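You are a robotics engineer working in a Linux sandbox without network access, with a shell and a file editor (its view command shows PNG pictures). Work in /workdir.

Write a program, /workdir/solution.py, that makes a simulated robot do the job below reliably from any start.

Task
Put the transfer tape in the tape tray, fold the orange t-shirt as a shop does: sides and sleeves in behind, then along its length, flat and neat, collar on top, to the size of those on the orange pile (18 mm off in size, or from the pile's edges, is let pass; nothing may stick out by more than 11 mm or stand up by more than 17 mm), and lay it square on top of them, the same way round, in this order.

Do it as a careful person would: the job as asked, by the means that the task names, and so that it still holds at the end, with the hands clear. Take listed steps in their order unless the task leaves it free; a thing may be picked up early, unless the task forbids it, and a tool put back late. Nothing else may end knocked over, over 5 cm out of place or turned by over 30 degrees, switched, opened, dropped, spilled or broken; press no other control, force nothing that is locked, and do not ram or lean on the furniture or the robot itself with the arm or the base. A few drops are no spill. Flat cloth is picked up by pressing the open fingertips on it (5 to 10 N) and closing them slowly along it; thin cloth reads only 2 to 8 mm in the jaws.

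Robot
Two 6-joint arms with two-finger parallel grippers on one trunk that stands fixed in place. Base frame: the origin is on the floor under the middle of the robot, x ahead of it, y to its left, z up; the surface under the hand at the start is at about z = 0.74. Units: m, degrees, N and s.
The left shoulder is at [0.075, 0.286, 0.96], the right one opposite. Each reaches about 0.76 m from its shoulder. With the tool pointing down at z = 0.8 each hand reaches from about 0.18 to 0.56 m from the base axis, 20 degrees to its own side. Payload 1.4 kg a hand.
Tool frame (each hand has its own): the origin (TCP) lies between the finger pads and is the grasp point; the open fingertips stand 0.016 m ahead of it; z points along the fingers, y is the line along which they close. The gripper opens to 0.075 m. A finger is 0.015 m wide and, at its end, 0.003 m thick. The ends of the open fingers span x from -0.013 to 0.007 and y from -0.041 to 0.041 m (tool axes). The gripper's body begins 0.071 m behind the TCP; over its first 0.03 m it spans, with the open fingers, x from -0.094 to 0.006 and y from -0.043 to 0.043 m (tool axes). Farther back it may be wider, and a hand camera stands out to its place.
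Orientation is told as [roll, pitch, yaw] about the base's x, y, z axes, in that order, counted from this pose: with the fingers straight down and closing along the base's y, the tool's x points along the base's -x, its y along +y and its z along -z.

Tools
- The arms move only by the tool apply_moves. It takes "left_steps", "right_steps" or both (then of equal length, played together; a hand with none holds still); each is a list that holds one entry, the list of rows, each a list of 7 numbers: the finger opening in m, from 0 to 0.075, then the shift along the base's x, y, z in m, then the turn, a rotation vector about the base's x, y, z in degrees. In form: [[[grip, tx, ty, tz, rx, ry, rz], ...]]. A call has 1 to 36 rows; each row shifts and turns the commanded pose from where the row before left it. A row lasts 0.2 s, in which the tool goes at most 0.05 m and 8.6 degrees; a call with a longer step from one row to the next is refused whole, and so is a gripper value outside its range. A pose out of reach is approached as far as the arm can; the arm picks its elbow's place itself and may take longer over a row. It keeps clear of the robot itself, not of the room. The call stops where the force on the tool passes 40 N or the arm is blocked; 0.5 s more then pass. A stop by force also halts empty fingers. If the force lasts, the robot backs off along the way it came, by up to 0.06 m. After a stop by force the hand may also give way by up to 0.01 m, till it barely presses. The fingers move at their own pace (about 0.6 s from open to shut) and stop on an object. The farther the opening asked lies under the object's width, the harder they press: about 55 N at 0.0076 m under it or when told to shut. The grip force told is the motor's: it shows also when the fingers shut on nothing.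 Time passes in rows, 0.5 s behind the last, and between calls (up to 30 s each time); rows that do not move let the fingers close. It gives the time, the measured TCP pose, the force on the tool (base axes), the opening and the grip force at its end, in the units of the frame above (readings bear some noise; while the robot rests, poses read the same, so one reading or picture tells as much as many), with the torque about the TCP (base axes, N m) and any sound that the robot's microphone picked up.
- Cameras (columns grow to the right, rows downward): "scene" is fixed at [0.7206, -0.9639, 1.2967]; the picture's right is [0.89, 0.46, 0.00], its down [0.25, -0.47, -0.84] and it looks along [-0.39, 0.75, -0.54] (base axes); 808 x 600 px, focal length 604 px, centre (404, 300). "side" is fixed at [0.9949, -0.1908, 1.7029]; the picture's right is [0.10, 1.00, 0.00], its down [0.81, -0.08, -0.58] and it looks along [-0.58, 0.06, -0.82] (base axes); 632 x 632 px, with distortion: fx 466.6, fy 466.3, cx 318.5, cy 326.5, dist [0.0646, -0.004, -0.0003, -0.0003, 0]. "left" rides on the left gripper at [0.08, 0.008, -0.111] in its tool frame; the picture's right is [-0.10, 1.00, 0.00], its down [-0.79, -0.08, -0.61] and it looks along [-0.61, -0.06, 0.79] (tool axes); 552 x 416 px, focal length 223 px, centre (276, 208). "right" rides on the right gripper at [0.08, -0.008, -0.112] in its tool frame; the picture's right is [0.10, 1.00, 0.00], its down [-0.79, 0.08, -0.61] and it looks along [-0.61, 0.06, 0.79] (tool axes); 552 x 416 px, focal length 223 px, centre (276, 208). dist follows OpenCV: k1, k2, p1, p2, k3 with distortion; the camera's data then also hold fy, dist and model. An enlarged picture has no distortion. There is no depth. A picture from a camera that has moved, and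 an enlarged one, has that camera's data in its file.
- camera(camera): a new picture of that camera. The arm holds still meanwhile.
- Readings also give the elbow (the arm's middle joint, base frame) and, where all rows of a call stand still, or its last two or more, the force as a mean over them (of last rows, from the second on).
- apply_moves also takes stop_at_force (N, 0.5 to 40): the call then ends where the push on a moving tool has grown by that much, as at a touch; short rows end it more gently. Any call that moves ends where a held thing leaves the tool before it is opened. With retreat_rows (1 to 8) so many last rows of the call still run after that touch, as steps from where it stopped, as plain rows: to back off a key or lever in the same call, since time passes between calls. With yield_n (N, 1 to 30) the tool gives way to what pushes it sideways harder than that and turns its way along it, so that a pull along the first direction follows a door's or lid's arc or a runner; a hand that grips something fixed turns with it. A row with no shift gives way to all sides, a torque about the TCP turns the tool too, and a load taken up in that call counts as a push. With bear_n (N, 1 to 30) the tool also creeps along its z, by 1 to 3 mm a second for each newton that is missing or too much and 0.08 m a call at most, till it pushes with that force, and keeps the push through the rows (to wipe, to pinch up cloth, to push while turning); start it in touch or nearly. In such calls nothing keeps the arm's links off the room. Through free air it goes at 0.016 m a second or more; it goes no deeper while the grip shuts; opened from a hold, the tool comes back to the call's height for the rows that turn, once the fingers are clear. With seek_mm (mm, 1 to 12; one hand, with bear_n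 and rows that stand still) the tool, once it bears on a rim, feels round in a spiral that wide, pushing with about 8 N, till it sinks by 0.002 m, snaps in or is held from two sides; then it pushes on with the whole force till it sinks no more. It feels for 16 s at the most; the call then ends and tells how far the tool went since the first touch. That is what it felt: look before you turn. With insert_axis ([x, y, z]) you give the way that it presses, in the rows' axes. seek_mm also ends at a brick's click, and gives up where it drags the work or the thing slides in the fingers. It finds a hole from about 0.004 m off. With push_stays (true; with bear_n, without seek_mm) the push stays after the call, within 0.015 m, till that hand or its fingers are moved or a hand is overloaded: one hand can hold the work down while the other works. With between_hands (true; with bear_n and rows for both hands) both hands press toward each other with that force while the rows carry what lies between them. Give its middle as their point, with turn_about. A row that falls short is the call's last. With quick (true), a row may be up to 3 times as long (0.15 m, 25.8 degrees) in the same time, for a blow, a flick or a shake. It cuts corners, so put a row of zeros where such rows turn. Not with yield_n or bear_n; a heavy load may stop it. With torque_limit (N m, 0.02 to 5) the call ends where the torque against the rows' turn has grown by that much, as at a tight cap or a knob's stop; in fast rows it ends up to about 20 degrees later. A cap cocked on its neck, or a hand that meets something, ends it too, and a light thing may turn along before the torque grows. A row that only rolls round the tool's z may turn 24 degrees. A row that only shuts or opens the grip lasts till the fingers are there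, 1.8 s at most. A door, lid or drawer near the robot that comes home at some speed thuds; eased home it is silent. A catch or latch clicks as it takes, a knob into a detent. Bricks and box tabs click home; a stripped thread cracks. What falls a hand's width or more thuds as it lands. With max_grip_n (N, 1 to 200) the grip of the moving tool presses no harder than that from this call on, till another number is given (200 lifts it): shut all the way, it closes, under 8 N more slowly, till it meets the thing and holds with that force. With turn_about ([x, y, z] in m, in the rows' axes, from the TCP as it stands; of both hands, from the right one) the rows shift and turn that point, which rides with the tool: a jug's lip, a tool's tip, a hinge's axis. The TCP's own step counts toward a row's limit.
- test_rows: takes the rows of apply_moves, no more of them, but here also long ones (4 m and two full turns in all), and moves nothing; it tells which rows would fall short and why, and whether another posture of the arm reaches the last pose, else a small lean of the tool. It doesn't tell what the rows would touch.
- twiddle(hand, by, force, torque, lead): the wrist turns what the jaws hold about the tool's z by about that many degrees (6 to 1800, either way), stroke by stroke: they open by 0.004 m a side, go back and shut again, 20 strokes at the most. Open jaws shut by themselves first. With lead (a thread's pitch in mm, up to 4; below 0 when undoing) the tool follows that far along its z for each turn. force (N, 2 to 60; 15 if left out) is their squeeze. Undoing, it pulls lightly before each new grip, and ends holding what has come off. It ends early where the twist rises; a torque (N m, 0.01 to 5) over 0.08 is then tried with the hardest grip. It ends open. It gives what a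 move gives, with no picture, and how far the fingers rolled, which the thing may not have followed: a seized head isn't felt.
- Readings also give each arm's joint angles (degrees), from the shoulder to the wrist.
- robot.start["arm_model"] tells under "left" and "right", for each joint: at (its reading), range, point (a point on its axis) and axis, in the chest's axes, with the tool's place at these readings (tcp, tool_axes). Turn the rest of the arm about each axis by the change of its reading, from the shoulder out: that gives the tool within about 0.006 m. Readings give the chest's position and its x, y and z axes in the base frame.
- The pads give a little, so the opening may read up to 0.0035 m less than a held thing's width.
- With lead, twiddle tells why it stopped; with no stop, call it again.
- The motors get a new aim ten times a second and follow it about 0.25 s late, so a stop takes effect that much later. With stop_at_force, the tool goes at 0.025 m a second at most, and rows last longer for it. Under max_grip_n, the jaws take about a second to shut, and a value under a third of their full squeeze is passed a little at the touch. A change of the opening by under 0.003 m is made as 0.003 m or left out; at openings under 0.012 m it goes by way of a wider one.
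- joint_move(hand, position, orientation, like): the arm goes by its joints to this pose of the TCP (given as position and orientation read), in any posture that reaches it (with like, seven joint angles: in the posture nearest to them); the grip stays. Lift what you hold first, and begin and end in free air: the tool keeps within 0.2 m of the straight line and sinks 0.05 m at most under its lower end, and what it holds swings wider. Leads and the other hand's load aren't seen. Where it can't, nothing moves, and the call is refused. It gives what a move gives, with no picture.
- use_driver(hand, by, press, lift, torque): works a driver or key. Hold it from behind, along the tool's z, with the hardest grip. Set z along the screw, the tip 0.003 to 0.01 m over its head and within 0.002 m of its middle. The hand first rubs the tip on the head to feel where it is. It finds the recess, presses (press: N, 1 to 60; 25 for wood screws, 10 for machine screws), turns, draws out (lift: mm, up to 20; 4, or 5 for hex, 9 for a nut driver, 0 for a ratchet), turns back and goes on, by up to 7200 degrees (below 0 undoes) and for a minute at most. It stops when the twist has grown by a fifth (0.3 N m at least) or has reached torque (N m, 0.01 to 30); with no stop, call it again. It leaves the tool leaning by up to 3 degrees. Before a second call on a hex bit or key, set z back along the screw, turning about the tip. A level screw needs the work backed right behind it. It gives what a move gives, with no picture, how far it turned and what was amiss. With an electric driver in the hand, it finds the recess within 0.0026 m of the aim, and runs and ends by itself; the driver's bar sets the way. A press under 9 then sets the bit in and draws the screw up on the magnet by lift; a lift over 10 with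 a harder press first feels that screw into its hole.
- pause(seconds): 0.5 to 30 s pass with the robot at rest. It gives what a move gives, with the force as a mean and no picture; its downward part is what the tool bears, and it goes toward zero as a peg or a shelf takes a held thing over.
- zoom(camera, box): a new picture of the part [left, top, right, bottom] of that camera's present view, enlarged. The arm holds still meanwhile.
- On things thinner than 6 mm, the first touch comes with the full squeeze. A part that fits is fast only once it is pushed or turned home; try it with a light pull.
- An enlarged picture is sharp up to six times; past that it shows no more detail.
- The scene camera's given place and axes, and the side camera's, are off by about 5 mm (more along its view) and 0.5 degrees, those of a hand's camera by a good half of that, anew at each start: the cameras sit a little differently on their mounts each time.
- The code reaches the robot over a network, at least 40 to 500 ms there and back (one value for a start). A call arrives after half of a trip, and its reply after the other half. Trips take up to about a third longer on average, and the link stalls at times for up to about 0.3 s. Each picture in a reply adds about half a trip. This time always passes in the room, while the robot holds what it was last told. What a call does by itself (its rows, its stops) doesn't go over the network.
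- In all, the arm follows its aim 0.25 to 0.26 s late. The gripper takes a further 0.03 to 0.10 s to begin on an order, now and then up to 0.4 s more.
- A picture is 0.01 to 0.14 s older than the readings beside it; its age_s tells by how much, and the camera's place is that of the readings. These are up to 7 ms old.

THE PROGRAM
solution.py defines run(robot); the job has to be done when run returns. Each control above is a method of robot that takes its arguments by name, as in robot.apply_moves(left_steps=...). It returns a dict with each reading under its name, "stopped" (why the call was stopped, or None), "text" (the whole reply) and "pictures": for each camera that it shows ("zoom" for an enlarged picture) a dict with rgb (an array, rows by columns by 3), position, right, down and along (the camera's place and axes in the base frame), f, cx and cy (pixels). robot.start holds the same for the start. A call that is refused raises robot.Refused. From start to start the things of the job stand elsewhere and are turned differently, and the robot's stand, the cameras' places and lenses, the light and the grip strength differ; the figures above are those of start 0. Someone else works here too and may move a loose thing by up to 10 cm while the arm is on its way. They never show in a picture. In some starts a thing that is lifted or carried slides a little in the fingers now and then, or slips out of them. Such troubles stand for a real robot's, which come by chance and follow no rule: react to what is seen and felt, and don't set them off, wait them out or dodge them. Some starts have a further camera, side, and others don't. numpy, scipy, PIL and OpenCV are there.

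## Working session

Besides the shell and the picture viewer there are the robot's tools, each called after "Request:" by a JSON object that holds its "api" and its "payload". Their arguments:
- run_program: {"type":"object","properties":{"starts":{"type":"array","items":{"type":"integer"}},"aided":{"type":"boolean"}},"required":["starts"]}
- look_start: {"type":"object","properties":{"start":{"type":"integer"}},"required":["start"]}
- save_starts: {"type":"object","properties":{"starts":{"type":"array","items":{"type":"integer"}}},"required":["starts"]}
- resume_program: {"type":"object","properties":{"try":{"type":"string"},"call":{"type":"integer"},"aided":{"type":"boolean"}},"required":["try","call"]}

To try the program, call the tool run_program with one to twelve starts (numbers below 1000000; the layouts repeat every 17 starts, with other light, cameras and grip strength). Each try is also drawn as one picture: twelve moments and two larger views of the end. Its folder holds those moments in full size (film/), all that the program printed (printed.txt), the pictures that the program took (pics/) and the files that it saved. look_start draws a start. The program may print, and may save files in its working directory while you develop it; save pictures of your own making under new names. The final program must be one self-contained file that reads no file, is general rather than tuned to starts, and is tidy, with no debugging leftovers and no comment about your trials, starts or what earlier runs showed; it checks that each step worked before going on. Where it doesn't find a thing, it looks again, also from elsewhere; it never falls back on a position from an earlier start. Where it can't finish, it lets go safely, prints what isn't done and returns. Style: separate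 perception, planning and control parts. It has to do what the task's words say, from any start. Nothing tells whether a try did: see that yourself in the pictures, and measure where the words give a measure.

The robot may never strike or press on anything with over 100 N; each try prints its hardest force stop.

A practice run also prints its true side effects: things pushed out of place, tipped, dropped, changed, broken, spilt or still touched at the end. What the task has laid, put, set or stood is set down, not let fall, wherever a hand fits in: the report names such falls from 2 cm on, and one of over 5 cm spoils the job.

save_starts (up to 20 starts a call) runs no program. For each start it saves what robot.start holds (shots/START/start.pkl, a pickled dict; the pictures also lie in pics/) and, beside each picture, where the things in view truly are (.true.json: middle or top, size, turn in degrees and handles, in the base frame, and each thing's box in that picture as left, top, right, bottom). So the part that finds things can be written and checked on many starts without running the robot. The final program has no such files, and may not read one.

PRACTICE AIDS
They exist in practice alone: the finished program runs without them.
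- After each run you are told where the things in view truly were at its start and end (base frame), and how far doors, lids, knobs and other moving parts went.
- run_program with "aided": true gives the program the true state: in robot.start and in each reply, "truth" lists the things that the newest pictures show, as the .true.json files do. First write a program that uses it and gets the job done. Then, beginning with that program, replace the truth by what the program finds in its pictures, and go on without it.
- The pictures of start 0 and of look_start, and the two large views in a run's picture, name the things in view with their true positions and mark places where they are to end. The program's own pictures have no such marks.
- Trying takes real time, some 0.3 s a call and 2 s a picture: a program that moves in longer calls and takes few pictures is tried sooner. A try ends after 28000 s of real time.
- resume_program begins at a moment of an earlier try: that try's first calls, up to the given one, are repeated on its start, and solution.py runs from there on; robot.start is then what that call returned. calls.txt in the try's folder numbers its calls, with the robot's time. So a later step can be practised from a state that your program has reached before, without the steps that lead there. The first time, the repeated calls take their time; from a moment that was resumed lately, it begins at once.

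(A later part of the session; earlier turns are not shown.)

```bash
cd /workdir/src; ls; wc -l *.py; cat final.sh build.sh
```

```text
a_base.py
b_arm.py
build.sh
c_see.py
d_plan.py
e_ctl.py
ed.py
f_job.py
final.sh
g_run.py
off.py
x1.py
x2.py
x3.py
x4.py
x5.py
x6.py
x7.py
x8.py
z_dev.py
   148 a_base.py
    85 b_arm.py
   490 c_see.py
   360 d_plan.py
   227 e_ctl.py
     4 ed.py
   345 f_job.py
    21 g_run.py
    46 off.py
     5 x1.py
    29 x2.py
    30 x3.py
    12 x4.py
    26 x5.py
    14 x6.py
    20 x7.py
    26 x8.py
   113 z_dev.py
  2001 total
#!/bin/bash
cd /workdir/src; cat a_base.py b_arm.py c_see.py d_plan.py e_ctl.py f_job.py g_run.py | grep -v '# DEV$' > ../tmp/final.py
python3 -m py_compile ../tmp/final.py && awk 'length > 120 {print FILENAME": "FNR": "length}' ../tmp/final.py
[ "$1" = go ] && cp ../tmp/final.py ../solution.py
#!/bin/bash
cd /workdir/src; cat a_base.py b_arm.py c_see.py d_plan.py e_ctl.py f_job.py z_dev.py "$@" > ../solution.py; cp ../solution.py ../tmp/sol.py; python3 -m py_compile ../solution.py
```

```bash
cd /workdir/src; cat a_base.py b_arm.py
```

```text
"""Puts the transfer tape in its tray, shop-folds the orange t-shirt and lays it on the pile.

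Everything is measured with the two hand cameras.  The arms' own errors are first found
from pictures of the flat shirt, so that all places below are true places in the base frame.
A hand's pose is a pair: the point between its fingertips and the matrix of its tool axes.
"""
from collections import namedtuple
from contextlib import suppress
from itertools import product

import cv2
import numpy as np
from scipy.optimize import least_squares, nnls
from scipy.sparse import diags, kron
from scipy.spatial.transform import Rotation, Slerp

HANDS = ('left', 'right')
SIDE = {'left': 1, 'right': -1}
UP = np.array([0., 0., 1.])
FLAT = np.array([1., 1., 0.])
TABLE = 0.74
CLOTH = TABLE + 0.002

# Half of the flat shirt's outline, from the back of the neck: (toward the hem, sideways).
HALF_SHIRT = np.array([[0, 0], [-0.002, 0.025], [-0.008, 0.045], [-0.017, 0.058], [-0.004, 0.072],
                       [0.029, 0.157], [0.094, 0.273], [0.106, 0.282], [0.204, 0.221],
                       [0.191, 0.184], [0.484, 0.1825]])
SHOULDER, SLEEVE_TOP, SLEEVE_TIP, CUFF_END, ARMPIT, HEM = HALF_SHIRT[5:]
MIRROR = np.array([1, -1])
SHIRT = np.vstack([HALF_SHIRT * MIRROR, HALF_SHIRT[:0:-1]])
# The corners of a folded shirt: right end of the fold, both ends of the hem, left end of the fold.
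DIAGONALS = np.array([[-1, -1], [1, -1], [1, 1], [-1, 1]])
CORNER_RADIUS = 0.14
ROLL_HEIGHT = 0.02
TRAY_HEIGHT = 0.028

V = {}  # DEV
Box = namedtuple('Box', 'frame length width top shape', defaults=[None])


class Trouble(Exception):
    """A step cannot be finished."""


class Mishap(Trouble):
    """A try at a step has failed, but the step may be tried anew."""


# ---------------------------------------------------------------- geometry

def dot(a, b):
    return (a * b).sum(-1)


def length(a):
    return np.linalg.norm(a, axis=-1)


def unit(a):
    return a / np.maximum(length(a), 1e-9)[..., None]


def wrap(degrees):
    return (degrees + 180) % 360 - 180


def heading_of(vector):
    return np.degrees(np.arctan2(vector[..., 1], vector[..., 0]))


def toward(heading):
    return np.array([np.cos(np.radians(heading)), np.sin(np.radians(heading)), 0.])


def at_height(point, z):
    return np.array([point[0], point[1], z])


def turn(rotation_vector):
    return Rotation.from_rotvec(rotation_vector, degrees=True).as_matrix()


def tool(yaw, lean=0., lean_heading=0.):
    """Tool axes with the fingers closing across `yaw` and leaning toward `lean_heading`."""
    return turn(lean * toward(lean_heading - 90)) @ turn(yaw * UP) @ np.diag([-1., 1., -1.])


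def footprint(box, inset=0.):
    return DIAGONALS * [box.length / 2 - inset, box.width / 2 - inset]


def nearest_side(points, polygon):
    """Signed distance of points from a counterclockwise polygon, and the nearest side's normal."""
    sides = np.roll(polygon, -1, 0) - polygon
    offsets = points[:, None] - polygon
    offsets = offsets - np.clip(dot(offsets, sides) / dot(sides, sides), 0, 1)[..., None] * sides
    nearest = length(offsets).argmin(1)
    offsets = offsets[np.arange(len(points)), nearest]
    normals = unit(sides[nearest, ::-1] * [1, -1])
    return length(offsets) * np.sign(dot(offsets, normals)), normals


def outside(points, box):
    """How far points lie outside a box's footprint; below zero within it."""
    beyond = np.abs(box.frame.local(points)) - np.array([box.length, box.width]) / 2
    return length(np.maximum(beyond, 0)) + np.minimum(beyond.max(-1), 0)


def rim(polygon, count=12):
    """Points all along a polygon's sides."""
    return np.linspace(polygon, np.roll(polygon, -1, 0), count, endpoint=False).reshape(-1, 2)


def corners_of(shape):
    """The points of a shape that lie farthest toward its four corners, in the order of DIAGONALS."""
    return shape[(shape @ DIAGONALS.T).argmax(0)]


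def shoulder_at(v):
    return np.array([np.interp(abs(v), HALF_SHIRT[:8, 1], HALF_SHIRT[:8, 0]), v])


def folded_outline(right=None, left=None):
    """The shirt's outline with its sides folded in at these distances from its middle."""
    def half(fold):
        return HALF_SHIRT if fold is None else np.vstack([HALF_SHIRT[:5], shoulder_at(fold), [HEM[0], fold]])

    return np.vstack([half(right) * MIRROR, half(left)[:0:-1]])


class Frame:
    """A place on the table, with `along` in its heading and `across` to the left of that."""

    def __init__(self, origin, heading):
        self.origin, self.heading = at_height(origin, CLOTH), float(heading)
        self.along, self.across = toward(heading), toward(heading + 90)
        self.axes = np.array([self.along, self.across])

    def at(self, u, v=0.):
        return self.origin + u * self.along + v * self.across

    def world(self, points):
        return self.origin + np.asarray(points) @ self.axes

    def local(self, points):
        return (points - self.origin) @ self.axes.T


# ---------------------------------------------------------------- the arms' build

FINGERTIP = np.array([-0.002, 0, 0.016])
WRIST = np.array([-0.044, 0, -0.166]) - FINGERTIP
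CAMERA = np.array([0.08, 0, -0.112]) - FINGERTIP
UPPER_ARM, FOREARM, WRIST_LINK, SHOULDER_OFFSET = 0.2636, 0.2525, 0.074, 0.02
HAND_BALLS = np.array([[-0.02, 0, -0.035], [-0.075, 0.028, -0.088], [-0.075, -0.028, -0.088],
                       [-0.015, 0.028, -0.088], [-0.015, -0.028, -0.088], [-0.044, 0, -0.13],
                       [0.08, 0, -0.115], [0.035, 0, -0.13]]) - FINGERTIP
BALL_RADII = np.array([0.025, 0.025, 0.025, 0.025, 0.025, 0.033, 0.023, 0.012,
                       0.036, 0.04, 0.04, 0.035, 0.035, 0.04])
# An arm's errors: joint zeros and sag (degrees), camera shift (mm), camera turn (degrees), base shift (mm).
USUAL_ERRORS = np.array([0, -2.7, 1.8, 0, 0, 0, 0, 1.2, -2, 5.5, 2, 5, 0, -2, 1.5, 0, 0, 0, 0, 0, -6.])
ERROR_SPREAD = np.array([0.5, 1.5, 1.5, 5, 2, 3, 1, 1, 1, 2, 2, 3, 3, 3, 3, 0.4, 0.4, 0.4, 25, 3, 5])


class Arm:
    """One arm's geometry, and the errors between its readings and its true poses."""

    def __init__(self, base):
        self.base = base
        self.errors = USUAL_ERRORS

    def joints(self, tips, axes):
        """Points and axes of the six joints, for a stack of poses."""
        fingers = axes[..., 2]
        wrist = tips + axes @ WRIST
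        out = unit((wrist - self.base) * FLAT)
        hinge = np.cross(UP, out)
        swivel = unit(np.cross(hinge, fingers))
        knuckle = wrist - WRIST_LINK * np.cross(swivel, hinge)
        shoulder = self.base + SHOULDER_OFFSET * out
        span = np.clip(length(knuckle - shoulder), 0.03, UPPER_ARM + FOREARM - 1e-3)[:, None]
        line = unit(knuckle - shoulder)
        foot = (UPPER_ARM ** 2 - FOREARM ** 2 + span ** 2) / (2 * span)
        elbow = shoulder + foot * line + np.sqrt(UPPER_ARM ** 2 - foot ** 2) * np.cross(line, hinge)
        return (np.stack([self.base + 0 * out, shoulder, elbow, knuckle, wrist, wrist], 1),
                np.stack([UP + 0 * out, hinge, hinge, hinge, swivel, fingers], 1))

    def posture(self, tips, axes):
        """How far poses go beyond the arm's range (about degrees), and balls that enclose it."""
        points, pivots = self.joints(tips, axes)
        _, shoulder, elbow, knuckle, wrist, _ = points.transpose(1, 0, 2)
        hinge, swivel, fingers = pivots[:, 1], pivots[:, 4], pivots[:, 5]

        def angle(first, second, about):
            return np.degrees(np.arctan2(dot(np.cross(first, second), about), dot(first, second)))

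        span = length(knuckle - shoulder - self.errors[18:] / 1000)
        beyond = np.c_[500 * (span - 0.492), 500 * (0.12 - span),
                       np.abs(angle(knuckle - elbow, wrist - knuckle, hinge) - 13.9 - self.errors[3]) - 82,
                       np.abs(np.degrees(np.arcsin(dot(fingers, hinge)))) - 75,
                       np.abs(angle(swivel, axes[..., 0], fingers)) - 110]
        hand = tips[:, None] + np.einsum('kij,bj->kbi', axes, HAND_BALLS)
        links = np.stack([wrist, wrist - 0.068 * swivel, knuckle, 0.7 * knuckle + 0.3 * elbow,
                          0.35 * knuckle + 0.65 * elbow, elbow], 1)
        return beyond, np.concatenate([hand, links], 1)

    def chain(self, reading):
        """The joints' points and axes at a read pose, and how the hand's weight loads them."""
        tip, axes = reading
        points, pivots = (part[0] for part in self.joints(tip[None], axes[None]))
        return points, pivots, dot(pivots, np.cross(tip - 0.116 * axes[:, 2] - points, -UP)) / 0.3

    def true_pose(self, reading):
        rotation, shift = displacement(self.chain(reading), self.errors)
        return rotation @ reading[0] + shift, rotation @ reading[1]

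    def reading_for(self, pose):
        reading = pose
        for _ in range(4):
            rotation, shift = displacement(self.chain(reading), self.errors)
            reading = (pose[0] - shift) @ rotation, rotation.T @ pose[1]
        return reading


def displacement(chain, errors):
    """The rotation and shift that lead from the hand as it is read to the true one."""
    points, pivots, loads = chain
    rotation, shift = np.eye(3), errors[18:] / 1000
    for point, step in zip(points, turn(pivots * (errors[:6] + loads * errors[6:12])[:, None])):
        rotation, shift = rotation @ step, shift + rotation @ (point - step @ point)
    return rotation, shift
```

```bash
cd /workdir/src; cat c_see.py
```

```text
# ---------------------------------------------------------------- perception

CELL = 0.004
MAP_CORNER = np.array([0.08, -0.84])
MAP_SHAPE = (172, 400)
MAP_POINTS = MAP_CORNER + CELL * np.indices(MAP_SHAPE).transpose(1, 2, 0)
FINGER_END = np.array([0.0075, 0.0015, 0.016])
FINGER_HULL = np.array([[0.007, -0.003, 0.021], [0.007, 0.006, 0.021], [0.007, 0.023, -0.04], [0.007, 0.023, -0.071],
                        [0.007, -0.003, -0.071], [-0.016, -0.003, 0.016], [-0.05, -0.003, -0.06]])
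BODY_HULL = np.array(list(product((-0.094, 0.008), (-0.05, 0.05), (-0.06, -0.11))))

Outline = namedtuple('Outline', 'points normals')
Line = namedtuple('Line', 'point normal')
Cloth = namedtuple('Cloth', 'frame shape marks')
Roll = namedtuple('Roll', 'centre axis on_edge')


def sample(image, pixels, outside=0.):
    pixels = pixels.astype(np.float32) - 0.5
    return cv2.remap(image, pixels[..., 0], pixels[..., 1], cv2.INTER_LINEAR,
                     borderMode=cv2.BORDER_CONSTANT, borderValue=outside)


def blobs(mask, least):
    contours = cv2.findContours(mask.astype(np.uint8), cv2.RETR_EXTERNAL, cv2.CHAIN_APPROX_NONE)[0]
    return [contour[:, 0] for contour in contours if cv2.contourArea(contour) >= least]


def opened(mask, size):
    return cv2.morphologyEx(mask.astype(np.uint8), cv2.MORPH_OPEN, np.ones((size, size))) > 0


class View:
    """One picture of a hand camera, sorted by colour, with the pose that the hand read."""

    def __init__(self, picture, arm, reading, gap):
        self.arm, self.reading, self.gap = arm, reading, gap
        self.chain = arm.chain(reading)
        self.focal, self.centre = picture['f'], np.array([picture['cx'], picture['cy']])
        self.given_place = np.array(picture['position'], float)
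        self.given_axes = Rotation.from_matrix(
            np.c_[picture['right'], picture['down'], picture['along']]).as_matrix()
        smooth = cv2.GaussianBlur(picture['rgb'].astype(np.float32), (0, 0), 0.7)
        red, self.green, blue = (np.ascontiguousarray(smooth[..., i]) for i in range(3))
        white, free = np.percentile(red, 90), ~self.gripper(red.shape)
        # Where a bright picture clips the red, the hue of green and blue stands in for it.
        self.red = np.maximum(red, (red > 240) * (3.3 * self.green - 2.7 * blue))
        self.redness = np.where(free, (self.red - self.green) / (self.red + self.green + 8), np.nan)
        yellowness = (self.green - blue) / (self.green + blue + 8)
        self.orange = opened((self.redness > 0.22) & (self.red > 0.28 * white), 3)
        self.pale = (np.abs(self.redness) < 0.13) & (np.abs(yellowness) < 0.2) & (self.green > 0.42 * white)
        self.dark = smooth.max(-1) < 0.36 * white
        self.azure = (blue - red) / (blue + red + 20) > 0.13
        self.edge, self.edge_normals = self.cloth_edge()

    def hand_pixels(self, points, errors):
        """Where points that are given in the tool frame show."""
        return self.pixels(self.reading[0] + (points - FINGERTIP) @ self.reading[1].T, self.mounted(errors))

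    def gripper(self, size):
        """The part of the picture that the hand itself covers."""
        mask, finger = np.zeros(size, np.uint8), FINGER_HULL + [0, self.gap / 2, 0]
        for part in (finger, finger * [1, -1, 1], BODY_HULL):
            cv2.fillPoly(mask, [cv2.convexHull(self.hand_pixels(part, self.arm.errors).astype(np.int32))], 1)
        return mask > 0

    def mounted(self, errors):
        """The camera's place and axes on the hand as it was read."""
        return self.given_place + self.given_axes @ errors[12:15] / 1000, self.given_axes @ turn(errors[15:18])

    def camera(self, errors=None):
        errors = self.arm.errors if errors is None else errors
        place, axes = self.mounted(errors)
        rotation, shift = displacement(self.chain, errors)
        return rotation @ place + shift, rotation @ axes

    def ground(self, pixels, z, errors=None):
        """Where the pixels' rays come down to the height z."""
        place, axes = self.camera(errors)
        rays = np.c_[(pixels - self.centre) / self.focal, np.ones(len(pixels))] @ axes.T
        return place + rays * ((z - place[2]) / np.minimum(rays[:, 2], -0.05))[:, None]

    def pixels(self, points, camera=None):
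        place, axes = camera or self.camera()
        seen = (points - place) @ axes
        return np.where(seen[..., 2:] > 0.02,
                        self.centre + self.focal * seen[..., :2] / np.maximum(seen[..., 2:], 0.02), -99.)

    def shows(self, image, points):
        """What a mask or channel of the picture holds at a grid of points."""
        return sample(image.astype(np.float32), self.pixels(points))

    def cloth_edge(self):
        """Subpixel points where orange cloth borders on something pale, with outward normals."""
        pixels = np.vstack(blobs(self.orange, 200) + [np.full((1, 2), -9)])[::2, None] + 0.5
        soft = cv2.GaussianBlur(self.orange.astype(np.float32), (0, 0), 2)
        slopes = [sample(cv2.Sobel(soft, cv2.CV_32F, *order), pixels) for order in ((1, 0), (0, 1))]
        normals = -unit(np.dstack(slopes))
        probes = pixels + np.linspace(-3, 4, 15)[:, None] * normals
        redness, green = sample(self.redness, probes, np.nan), sample(self.green, probes)
        step = redness[:, 0] - redness[:, -1]
        good = (step > 0.15) & (green[:, -1] > 0.78 * green[:, 0]) & np.isfinite(redness).all(1)
        share = np.clip((redness[good] - redness[good, -1:]) / step[good, None], 0, 1).mean(1)
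        return pixels[good, 0] + (7.5 * share - 3)[:, None] * normals[good, 0], normals[good, 0]

    def outline(self, z, errors=None):
        """The cloth's edge at the height z, and the distance that one pixel across it spans."""
        points = self.ground(self.edge, z, errors)
        tangents = self.ground(self.edge + self.edge_normals[:, ::-1] * [1, -1], z, errors) - points
        outward = self.ground(self.edge + self.edge_normals, z, errors) - points
        normals = unit(np.cross(tangents, UP))
        spans = dot(normals, outward)
        return Outline(points, normals * np.sign(spans)[:, None]), np.abs(spans)


def finger_end_pixels(view, errors):
    return view.hand_pixels((FINGER_END + [0, view.gap / 2, 0]) * [[1, -1, 1], [1, 1, 1]], errors)


def find_finger_ends(views):
    """Where one hand's fingertips show: they alone are dark in all of its pictures."""
    brightest = np.max([view.red for view in views], 0)
    steps = np.arange(-18, 18, 0.25)
    ends = []
    for expected in finger_end_pixels(views[0], USUAL_ERRORS):
        window = sample(brightest, expected + np.dstack(np.meshgrid(steps, steps)))
        labels = cv2.connectedComponents(opened(window < np.percentile(window, [3, 80]).mean(), 5).astype(np.uint8))[1]
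        rows, columns = np.nonzero(labels == labels[-1, window[-1].argmin()])
        ends.append(expected + [steps[columns[rows < rows.min() + 8]].mean(), steps[rows.min()]])
    return np.array(ends)


def calibrate(views, shirt):
    """Fits both arms' errors and the flat shirt's place to the pictures; gives the place and misfit."""
    size = len(ERROR_SPREAD)
    arms = {hand: views[hand][0].arm for hand in HANDS}
    ends = {hand: find_finger_ends(views[hand]) for hand in HANDS}
    homes = {hand: arm.base + [0.29, 0, -0.12] for hand, arm in arms.items()}
    home_chains = {hand: arm.chain((homes[hand], tool(0))) for hand, arm in arms.items()}

    def unpack(x):
        errors = {hand: USUAL_ERRORS + x[i * size:(i + 1) * size] * ERROR_SPREAD for i, hand in enumerate(HANDS)}
        return errors, Frame(shirt.at(*x[-3:-1] / 100), shirt.heading + x[-1])

    def matches(x, reach):
        errors, frame = unpack(x)
        for hand in HANDS:
            for view in views[hand]:
                outline, spans = view.outline(CLOTH, errors[hand])
                local = frame.local(outline.points)
                distances, normals = nearest_side(local, SHIRT)
                good = (np.abs(distances) < reach) & (dot(normals @ frame.axes, outline.normals) > 0.85)
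                good &= spans < 0.006
                if good.sum() > 10:
                    yield (hand, view, view.edge[good], normals[good],
                           dot(local, normals)[good] - distances[good], spans[good])

    def misfits(x, pairs):
        errors, frame = unpack(x)
        return [(dot(frame.local(view.ground(edge, CLOTH, errors[hand])), normals) - offsets) / spans
                for hand, view, edge, normals, offsets, spans in pairs]

    def costs(x, pairs, scale):
        errors, edges = unpack(x)[0], np.concatenate(misfits(x, pairs))
        parts = [np.sign(edges) * scale * np.sqrt(np.log1p((edges / scale) ** 2)) / 4, x[:-3]]
        for hand in HANDS:
            rotation, shift = displacement(home_chains[hand], errors[hand])
            parts.append((rotation @ homes[hand] + shift - homes[hand]) / 0.002)
            parts.append((finger_end_pixels(views[hand][0], errors[hand]) - ends[hand]).ravel() / 0.7)
        return np.concatenate(parts)

    x = np.zeros(2 * size + 3)
    for reach in (0.08, 0.05, 0.03, 0.018, 0.01, 0.007, 0.007):
        pairs = list(matches(x, reach))
        if any(sum(pair[0] == hand for pair in pairs) < 4 for hand in HANDS):
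            raise Trouble('too little of the flat shirt is in view')
        x = least_squares(costs, x, args=(pairs, 250 * reach), method='lm', x_scale=1., ftol=1e-3, max_nfev=400).x
    errors, frame = unpack(x)
    for hand in HANDS:
        arms[hand].errors = errors[hand]
    return frame, [np.sqrt(np.mean(misfit ** 2)) for misfit in misfits(x, pairs)]


def map_at(z):
    return np.dstack([MAP_POINTS, np.full(MAP_SHAPE, z)])


def cloth_map(views, z, pile=None):
    """The table's map with 1 where cloth shows, -1 where the table does and 0 where neither."""
    votes = 0
    for view in views:
        near = length(MAP_POINTS - view.camera()[0][:2]) < 1.8 * (view.camera()[0][2] - z)
        votes = votes + near * (view.shows(view.orange, map_at(z)) - view.shows(view.pale, map_at(z)))
    if pile:
        votes[outside(map_at(z), pile) < 0.015] = 0
    return np.clip(votes, -1, 1).astype(np.float32)


def match_shape(votes, shape, headings):
    """Where a polygon fits the cloth's map best: its frame, and the share of it that agrees."""
    middle = (shape.min(0) + shape.max(0)) / 2
    half = int(length(shape - middle).max() / CELL) + 8
    padded = np.pad(votes, half)
    best = (-np.inf, None)
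    for heading in headings:
        corners = Frame([0, 0], heading).world(shape - middle)[:, 1::-1] / CELL + half
        inside = cv2.fillPoly(np.zeros((2 * half + 1,) * 2, np.float32), [np.round(8 * corners).astype(np.int32)],
                              1, shift=3)
        stencil = 2 * inside - cv2.dilate(inside, np.ones((13, 13)))
        scores = cv2.matchTemplate(padded, stencil, cv2.TM_CCORR) / np.abs(stencil).sum()
        if scores.max() > best[0]:
            centre = Frame(MAP_POINTS[np.unravel_index(scores.argmax(), scores.shape)], heading)
            best = (scores.max(), Frame(centre.at(*-middle), heading))
    return best[::-1]


def outline_of(views, z, pile=None):
    """The cloth's edge from all views, without the coarsely seen parts and the pile's edge."""
    points, normals = [], []
    for view in views:
        outline, spans = view.outline(z)
        good = spans < 0.0035
        if pile:
            good &= (outside(view.ground(view.edge, (TABLE + pile.top) / 2), pile) > 0.025) | (
                dot(unit(outline.points - pile.frame.origin), outline.normals) < 0)
        points.append(outline.points[good])
        normals.append(outline.normals[good])
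    return Outline(np.vstack(points), np.vstack(normals))


def fit_side(outline, frame, start, end, reach=0.03):
    """The straight piece of the outline near a counterclockwise side, both in the frame's terms."""
    start, end = np.asarray(start, float), np.asarray(end, float)
    along, middle, half = unit(end - start), (start + end) / 2, length(end - start) / 2
    normal = along[::-1] * [1, -1]
    local = frame.local(outline.points) - middle
    s, offsets = local @ along, local @ normal
    near = (np.abs(s) < half) & (np.abs(offsets) < reach) & (outline.normals @ frame.axes.T @ normal > 0.8)
    if near.sum() < 8 or np.ptp(s[near]) < 0.6 * half:
        raise Trouble('an edge of the cloth is not where it should be')
    s, offsets = s[near], offsets[near]
    slope, offset = least_squares(lambda x: x[0] * s + x[1] - offsets, [0, np.median(offsets)],
                                  loss='cauchy', f_scale=0.002).x
    return Line(middle + offset * normal, unit(normal - slope * along))


def crossing(first, second):
    return np.linalg.solve([first.normal, second.normal],
                           [first.normal @ first.point, second.normal @ second.point])


def fit_shape(outline, frame, shape):
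    """Refines a polygon's frame so that it lies on the outline."""
    for reach in (0.03, 0.02, 0.012, 0.012):
        local = frame.local(outline.points)
        distances, normals = nearest_side(local, shape)
        good = (np.abs(distances) < reach) & (dot(normals @ frame.axes, outline.normals) > 0.85)
        if good.sum() < 30:
            raise Trouble('too little of the cloth is in view')
        slopes = np.c_[normals, dot(normals, local[:, ::-1] * [-1, 1])][good]
        u, v, angle = np.linalg.lstsq(slopes, distances[good], rcond=None)[0]
        frame = Frame(frame.at(u, v), frame.heading + np.degrees(angle))
    return frame


def find_tape(views):
    """The blue roll, from the view that shows it largest; it looks narrow along its axis if it stands on edge."""
    found = []
    for view in views:
        for blob in blobs(cv2.dilate(opened(view.azure, 2).astype(np.uint8), np.ones((3, 3))), 60):
            if (blob.min(0) < 2).any() or (blob.max(0) > 2 * view.centre - 3).any():
                continue
            hull = view.ground(cv2.convexHull(blob)[:, 0] + 0.5, TABLE + ROLL_HEIGHT / 2)
            centre, sides, angle = cv2.minAreaRect(hull[:, :2].astype(np.float32))
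            if 0.1 < centre[0] < 0.75 and abs(centre[1]) < 0.8 and min(sides) > 0.02 and 0.045 < max(sides) < 0.085:
                log('   roll', np.round(sides, 3), cv2.contourArea(blob))  # DEV
                roll = Roll(at_height(centre, TABLE), toward(angle + 90 * np.argmin(sides)), min(sides) < 0.045)
                found.append((cv2.contourArea(blob), roll))
    return max(found, key=lambda item: item[0])[1] if found else None


def find_tray(views):
    """The dark tray that stands free on the table."""
    found = []
    for view in views:
        dark, pale = (view.shows(mask, map_at(TABLE + TRAY_HEIGHT / 2)) > 0.5 for mask in (view.dark, view.pale))
        for blob in blobs(opened(dark, 3), 0.007 / CELL ** 2):
            hull = cv2.convexHull(blob)
            inside = cv2.fillPoly(np.zeros(MAP_SHAPE, np.uint8), [hull], 1)
            ring = cv2.dilate(inside, np.ones((15, 15))) > cv2.dilate(inside, np.ones((7, 7)))
            corners = MAP_CORNER + CELL * cv2.boxPoints(cv2.minAreaRect(hull))[:, ::-1]
            short, long = sorted([corners[1] - corners[0], corners[2] - corners[1]], key=length)
            filled = cv2.contourArea(blob) * CELL ** 2 / (length(short) * length(long))
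            if pale[ring].mean() > 0.6 and filled > 0.8 and 0.1 < length(short) < 0.14 and 0.115 < length(long) < 0.16:
                found.append((length(corners.mean(0) - view.camera()[0][:2]),
                              Box(Frame(corners.mean(0), heading_of(long)), length(long), length(short),
                                  TABLE + TRAY_HEIGHT)))
    return min(found, key=lambda item: item[0])[1] if found else None


def tray_is_under(view, tray):
    """Whether no table shows within the tray's rim, in a picture taken over it."""
    edge = tray.frame.world(rim(footprint(tray, 0.016)))
    return view.shows(view.pale, edge[None] + TRAY_HEIGHT / 2 * UP).mean() < 0.15


def find_other_cloth(views, shirt):
    """The middle of the largest orange thing beside the flat shirt."""
    votes = cloth_map(views, TABLE + 0.03)
    votes[nearest_side(shirt.local(map_at(CLOTH).reshape(-1, 3)), SHIRT)[0].reshape(MAP_SHAPE) < 0.035] = 0
    found = blobs(opened(votes > 0.5, 5), 0.012 / CELL ** 2)
    if found:
        return at_height(MAP_CORNER + CELL * np.array(cv2.minAreaRect(max(found, key=cv2.contourArea))[0])[::-1], TABLE)
    return None


def print_islands(view, z):
    """The dark round spots that a pale print encloses: their places at the height z, and their pixels."""
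    contours, nesting = cv2.findContours(view.pale.astype(np.uint8), cv2.RETR_CCOMP, cv2.CHAIN_APPROX_NONE)
    for index, contour in enumerate(contours):
        if nesting[0, index, 3] >= 0 and cv2.contourArea(contour) > 40:
            centre, sides, _ = cv2.minAreaRect(view.ground(contour[:, 0] + 0.5, z)[:, :2].astype(np.float32))
            pixel = view.pixels(at_height(centre, z)[None])
            dark = sample(view.red, pixel[None]) < 0.6 * np.median(view.red[view.orange])
            if dark and 0.02 < min(sides) and max(sides) < 0.05:
                yield np.array(centre), pixel


def find_hub(views, near, heights):
    """The dark hub of the printed gear, at the height where the views agree on it best."""
    sightings = []
    for view in views:
        islands = {length(centre - near[:2]): pixel for centre, pixel in print_islands(view, np.mean(heights))}
        if islands and min(islands) < 0.12:
            sightings.append((view, islands[min(islands)]))
    if len(sightings) < min(2, len(heights)):
        raise Trouble('the print is not to be seen')
    places = np.array([[view.ground(pixel, z)[0] for view, pixel in sightings] for z in heights])
    return places[places.std(1).sum(1).argmin()].mean(0)


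def silhouette(views, inner, z):
    """The outline of the piece of cloth round a point, as all views leave it at the height z."""
    steps = np.arange(-0.3, 0.3, 0.001)
    grid = at_height(inner, z) + np.dstack([*np.meshgrid(steps, steps), np.zeros((len(steps),) * 2)])

    def piece(mask):
        return next((blob for blob in blobs(mask, 10000)
                     if cv2.pointPolygonTest(cv2.convexHull(blob), (len(steps) // 2,) * 2, False) > 0), None)

    cloth = bare = np.zeros(grid.shape[:2], bool)
    for view in views:
        place = view.camera()[0]
        orange, within = view.shows(view.orange, grid) > 0.5, np.zeros(cloth.shape, np.uint8)
        blob = piece(orange)
        if blob is not None and cv2.contourArea(blob) > 0.75 * cv2.contourArea(cv2.convexHull(blob)):
            within = cv2.erode(cv2.fillPoly(within, [cv2.convexHull(blob)], 1), np.ones((13, 13)))
        steep = length((grid - place) * FLAT) < 1.3 * (place[2] - z)
        pale = view.shows(view.pale, grid) > 0.5
        cloth, bare = cloth | orange | (pale & (within > 0)), bare | (steep & pale & (within == 0))
    blob = piece(opened(cloth & ~bare, 7))
    if blob is None:
        raise Trouble('the cloth is not where it should be')
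    columns, rows = blob.T
    points = grid[rows, columns]
    normals = unit(np.cross(UP, np.roll(points, -4, 0) - np.roll(points, 4, 0)))
    sure = cv2.dilate(bare.astype(np.uint8), np.ones((9, 9)))[rows, columns] > 0
    return Outline(points[sure], normals[sure])


def edge_before(outline, frame, v):
    """How far along a frame the cloth begins at a distance v across it."""
    local = frame.local(outline.points)
    near = (np.abs(local[:, 1] - v) < 0.005) & (outline.normals @ frame.along < -0.3)
    if near.sum() < 3:
        raise Trouble('an edge of the cloth is not in view')
    return np.percentile(local[near, 0], 70)


def box_round(outline, collar, top):
    """The box round a folded shirt whose collar lies roughly in the given heading."""
    hull = outline.points[cv2.convexHull(outline.points[:, :2].astype(np.float32), returnPoints=False)[:, 0]]
    centre, _, angle = cv2.minAreaRect(hull[:, :2].astype(np.float32))
    heading = min(angle + np.arange(4) * 90, key=lambda heading: abs(wrap(heading - collar)))
    steps = np.linspace(-0.07, 0.07, 9)
    for _ in range(3):
        frame = Frame(centre, wrap(heading))
        edge = rim(frame.local(hull), 40)
        edge = edge[edge[:, 0].argsort()]
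        sides = [np.interp(steps, *edge[edge[:, 1] * sign > 0.05].T) for sign in (1, -1)]
        heading += np.degrees(np.polyfit(steps, np.mean(sides, 0), 1)[0])
    low, high = frame.local(hull).min(0), frame.local(hull).max(0)
    frame = Frame(frame.at(*(low + high) / 2), frame.heading)
    box = Box(frame, *(high - low), top, frame.local(hull))
    if not (0.17 < box.width < 0.27 and 0.19 < box.length < 0.29):
        raise Trouble('the cloth has not the size of a folded shirt')
    return box


def find_pile(views, near):
    """The top shirt of the pile, whose collar lies on the far side from the print, and the print's hub."""
    hub = find_hub(views, near, TABLE + np.arange(0.015, 0.08, 0.001))
    outline = silhouette(views, hub, hub[2] - 0.003)
    centre = cv2.minAreaRect(outline.points[:, :2].astype(np.float32))[0]
    return box_round(outline, heading_of(centre - hub[:2]), hub[2]), hub


def find_packet(views, expected):
    """The folded shirt on the table."""
    return box_round(silhouette(views, expected.origin, TABLE + 0.008), expected.heading, TABLE + 0.025)


def find_on_pile(views, packet, pile):
    """The folded shirt on the pile and its corners, from what it adds to the pile's outline."""
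    points, model = silhouette(views, pile.frame.origin, pile.top + 0.006).points, footprint(packet, 0.007)
    directions = np.array([toward(heading) for heading in range(0, 360, 10)]).T
    seen, bare = (points @ directions).max(0), (pile.frame.world(pile.shape) @ directions).max(0)

    def placed(x):
        return Frame(pile.frame.at(*x[:2]), pile.frame.heading + np.degrees(x[2] / CORNER_RADIUS))

    def misfits(x):
        return np.r_[np.maximum((placed(x).world(model) @ directions).max(0) + x[3], bare) - seen, 0.4 * x[3]]

    best = min((least_squares(misfits, guess + (0,), loss='soft_l1', f_scale=0.003, max_nfev=25)
                for guess in product((-0.012, 0.012), repeat=3)), key=lambda fit: fit.cost)
    log('   on pile misfit %.1f grown %.1f' % (1000 * np.sqrt(np.mean(best.fun ** 2)), 1000 * best.x[3]))  # DEV
    if np.sqrt(np.mean(best.fun ** 2)) > 0.012:
        raise Trouble('the shirt on the pile has lost its shape')
    frame = placed(best.x)
    outermost = frame.world(corners_of(frame.local(points)))
    in_sight = nearest_side(pile.frame.local(outermost), pile.shape)[0] > 0.004
    return packet._replace(frame=frame), np.where(in_sight[:, None], outermost, frame.world(model))


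def lies_at(views, frame, shape, pile):
    """Whether the pictures bear out that cloth of this shape lies in the frame."""
    votes = cloth_map(views, CLOTH + 0.004)
    points, votes = map_at(CLOTH)[votes != 0], votes[votes != 0]
    beyond = nearest_side(frame.local(points), shape)[0]
    telling = (np.abs(np.abs(beyond) - 0.035) < 0.015) & (outside(points, pile) > 0.06)
    log('   lies_at', (votes * beyond > 0)[telling].sum(), telling.sum())  # DEV
    return (votes * beyond > 0)[telling].sum() <= 0.15 * telling.sum()


def measure_open_side(shirt, outline, half):
    """With one side folded in: that fold, the free corner of the hem, and the free cuff from the sleeve's tip."""
    near = fit_side(outline, shirt, (0.45, half), (0.05, half))
    side, hem, cuff, top = (fit_side(outline, shirt, start * MIRROR, end * MIRROR) for start, end in (
        (ARMPIT + [0.14, 0], HEM), (HEM, HEM * [1, 0]), (SLEEVE_TIP, CUFF_END), (SHOULDER, SLEEVE_TOP)))
    fold = Frame(shirt.at(*near.point), shirt.heading + heading_of(near.normal) - 90)
    return (Frame(fold.at(-near.point[0]), fold.heading), shirt.at(*crossing(side, hem)),
            Frame(shirt.at(*crossing(cuff, top)), shirt.heading + heading_of(cuff.normal) + 90))


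def measure_strip(shirt, outline, half):
    """With both sides in: the frame midway between the folds, the width, and the shoulders' edges by the folds."""
    left = fit_side(outline, shirt, (0.46, half), (0.04, half))
    right = fit_side(outline, shirt, (0.04, -half), (0.46, -half))
    heading = shirt.heading + heading_of(left.normal - right.normal) - 90
    middle = Frame(shirt.at(*(left.point + right.point) / 2), heading)
    strip, width, shoulders = Frame(middle.at(-0.25), middle.heading), left.point[1] - right.point[1], {}
    for hand, side in SIDE.items():
        fold = side * width / 2
        with suppress(Trouble):
            fold = fit_side(outline, strip, *[(0.03, fold), (0.09, fold)][::-side], 0.04).point[1]
        v = fold - side * 0.018
        shoulders[hand] = np.array([edge_before(outline, strip, v), v])
    log('   taper %.1f' % wrap(heading_of(left.normal) - heading_of(-right.normal)))  # DEV
    return strip, width, shoulders


def find_hem(outline, strip, width):
    """The middle of the hem, after the strip was lifted by its shoulders."""
    hem = fit_side(outline, strip, (0.22, -0.08), (0.22, 0.08), 0.08)
    end = hem.point[0]
    right = fit_side(outline, strip, (end - 0.08, -width / 2), (end - 0.005, -width / 2), 0.04)
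    corner = Frame(strip.at(*crossing(hem, right)), strip.heading + heading_of(hem.normal))
    return Frame(corner.at(0, width / 2), corner.heading)


def find_drift(views, expected, pile):
    """How far the last corner of the towed shirt lies to the left of a frame that points out of that corner."""
    points = expected.local(outline_of(views, CLOTH + 0.004, pile).points)
    points = points[length(points) < 0.07]
    if len(points) < 8 or points[:, 0].max() < -0.035:
        raise Trouble('the corner of the shirt is not in view')
    return points[points[:, 0].argmax(), 1]
```

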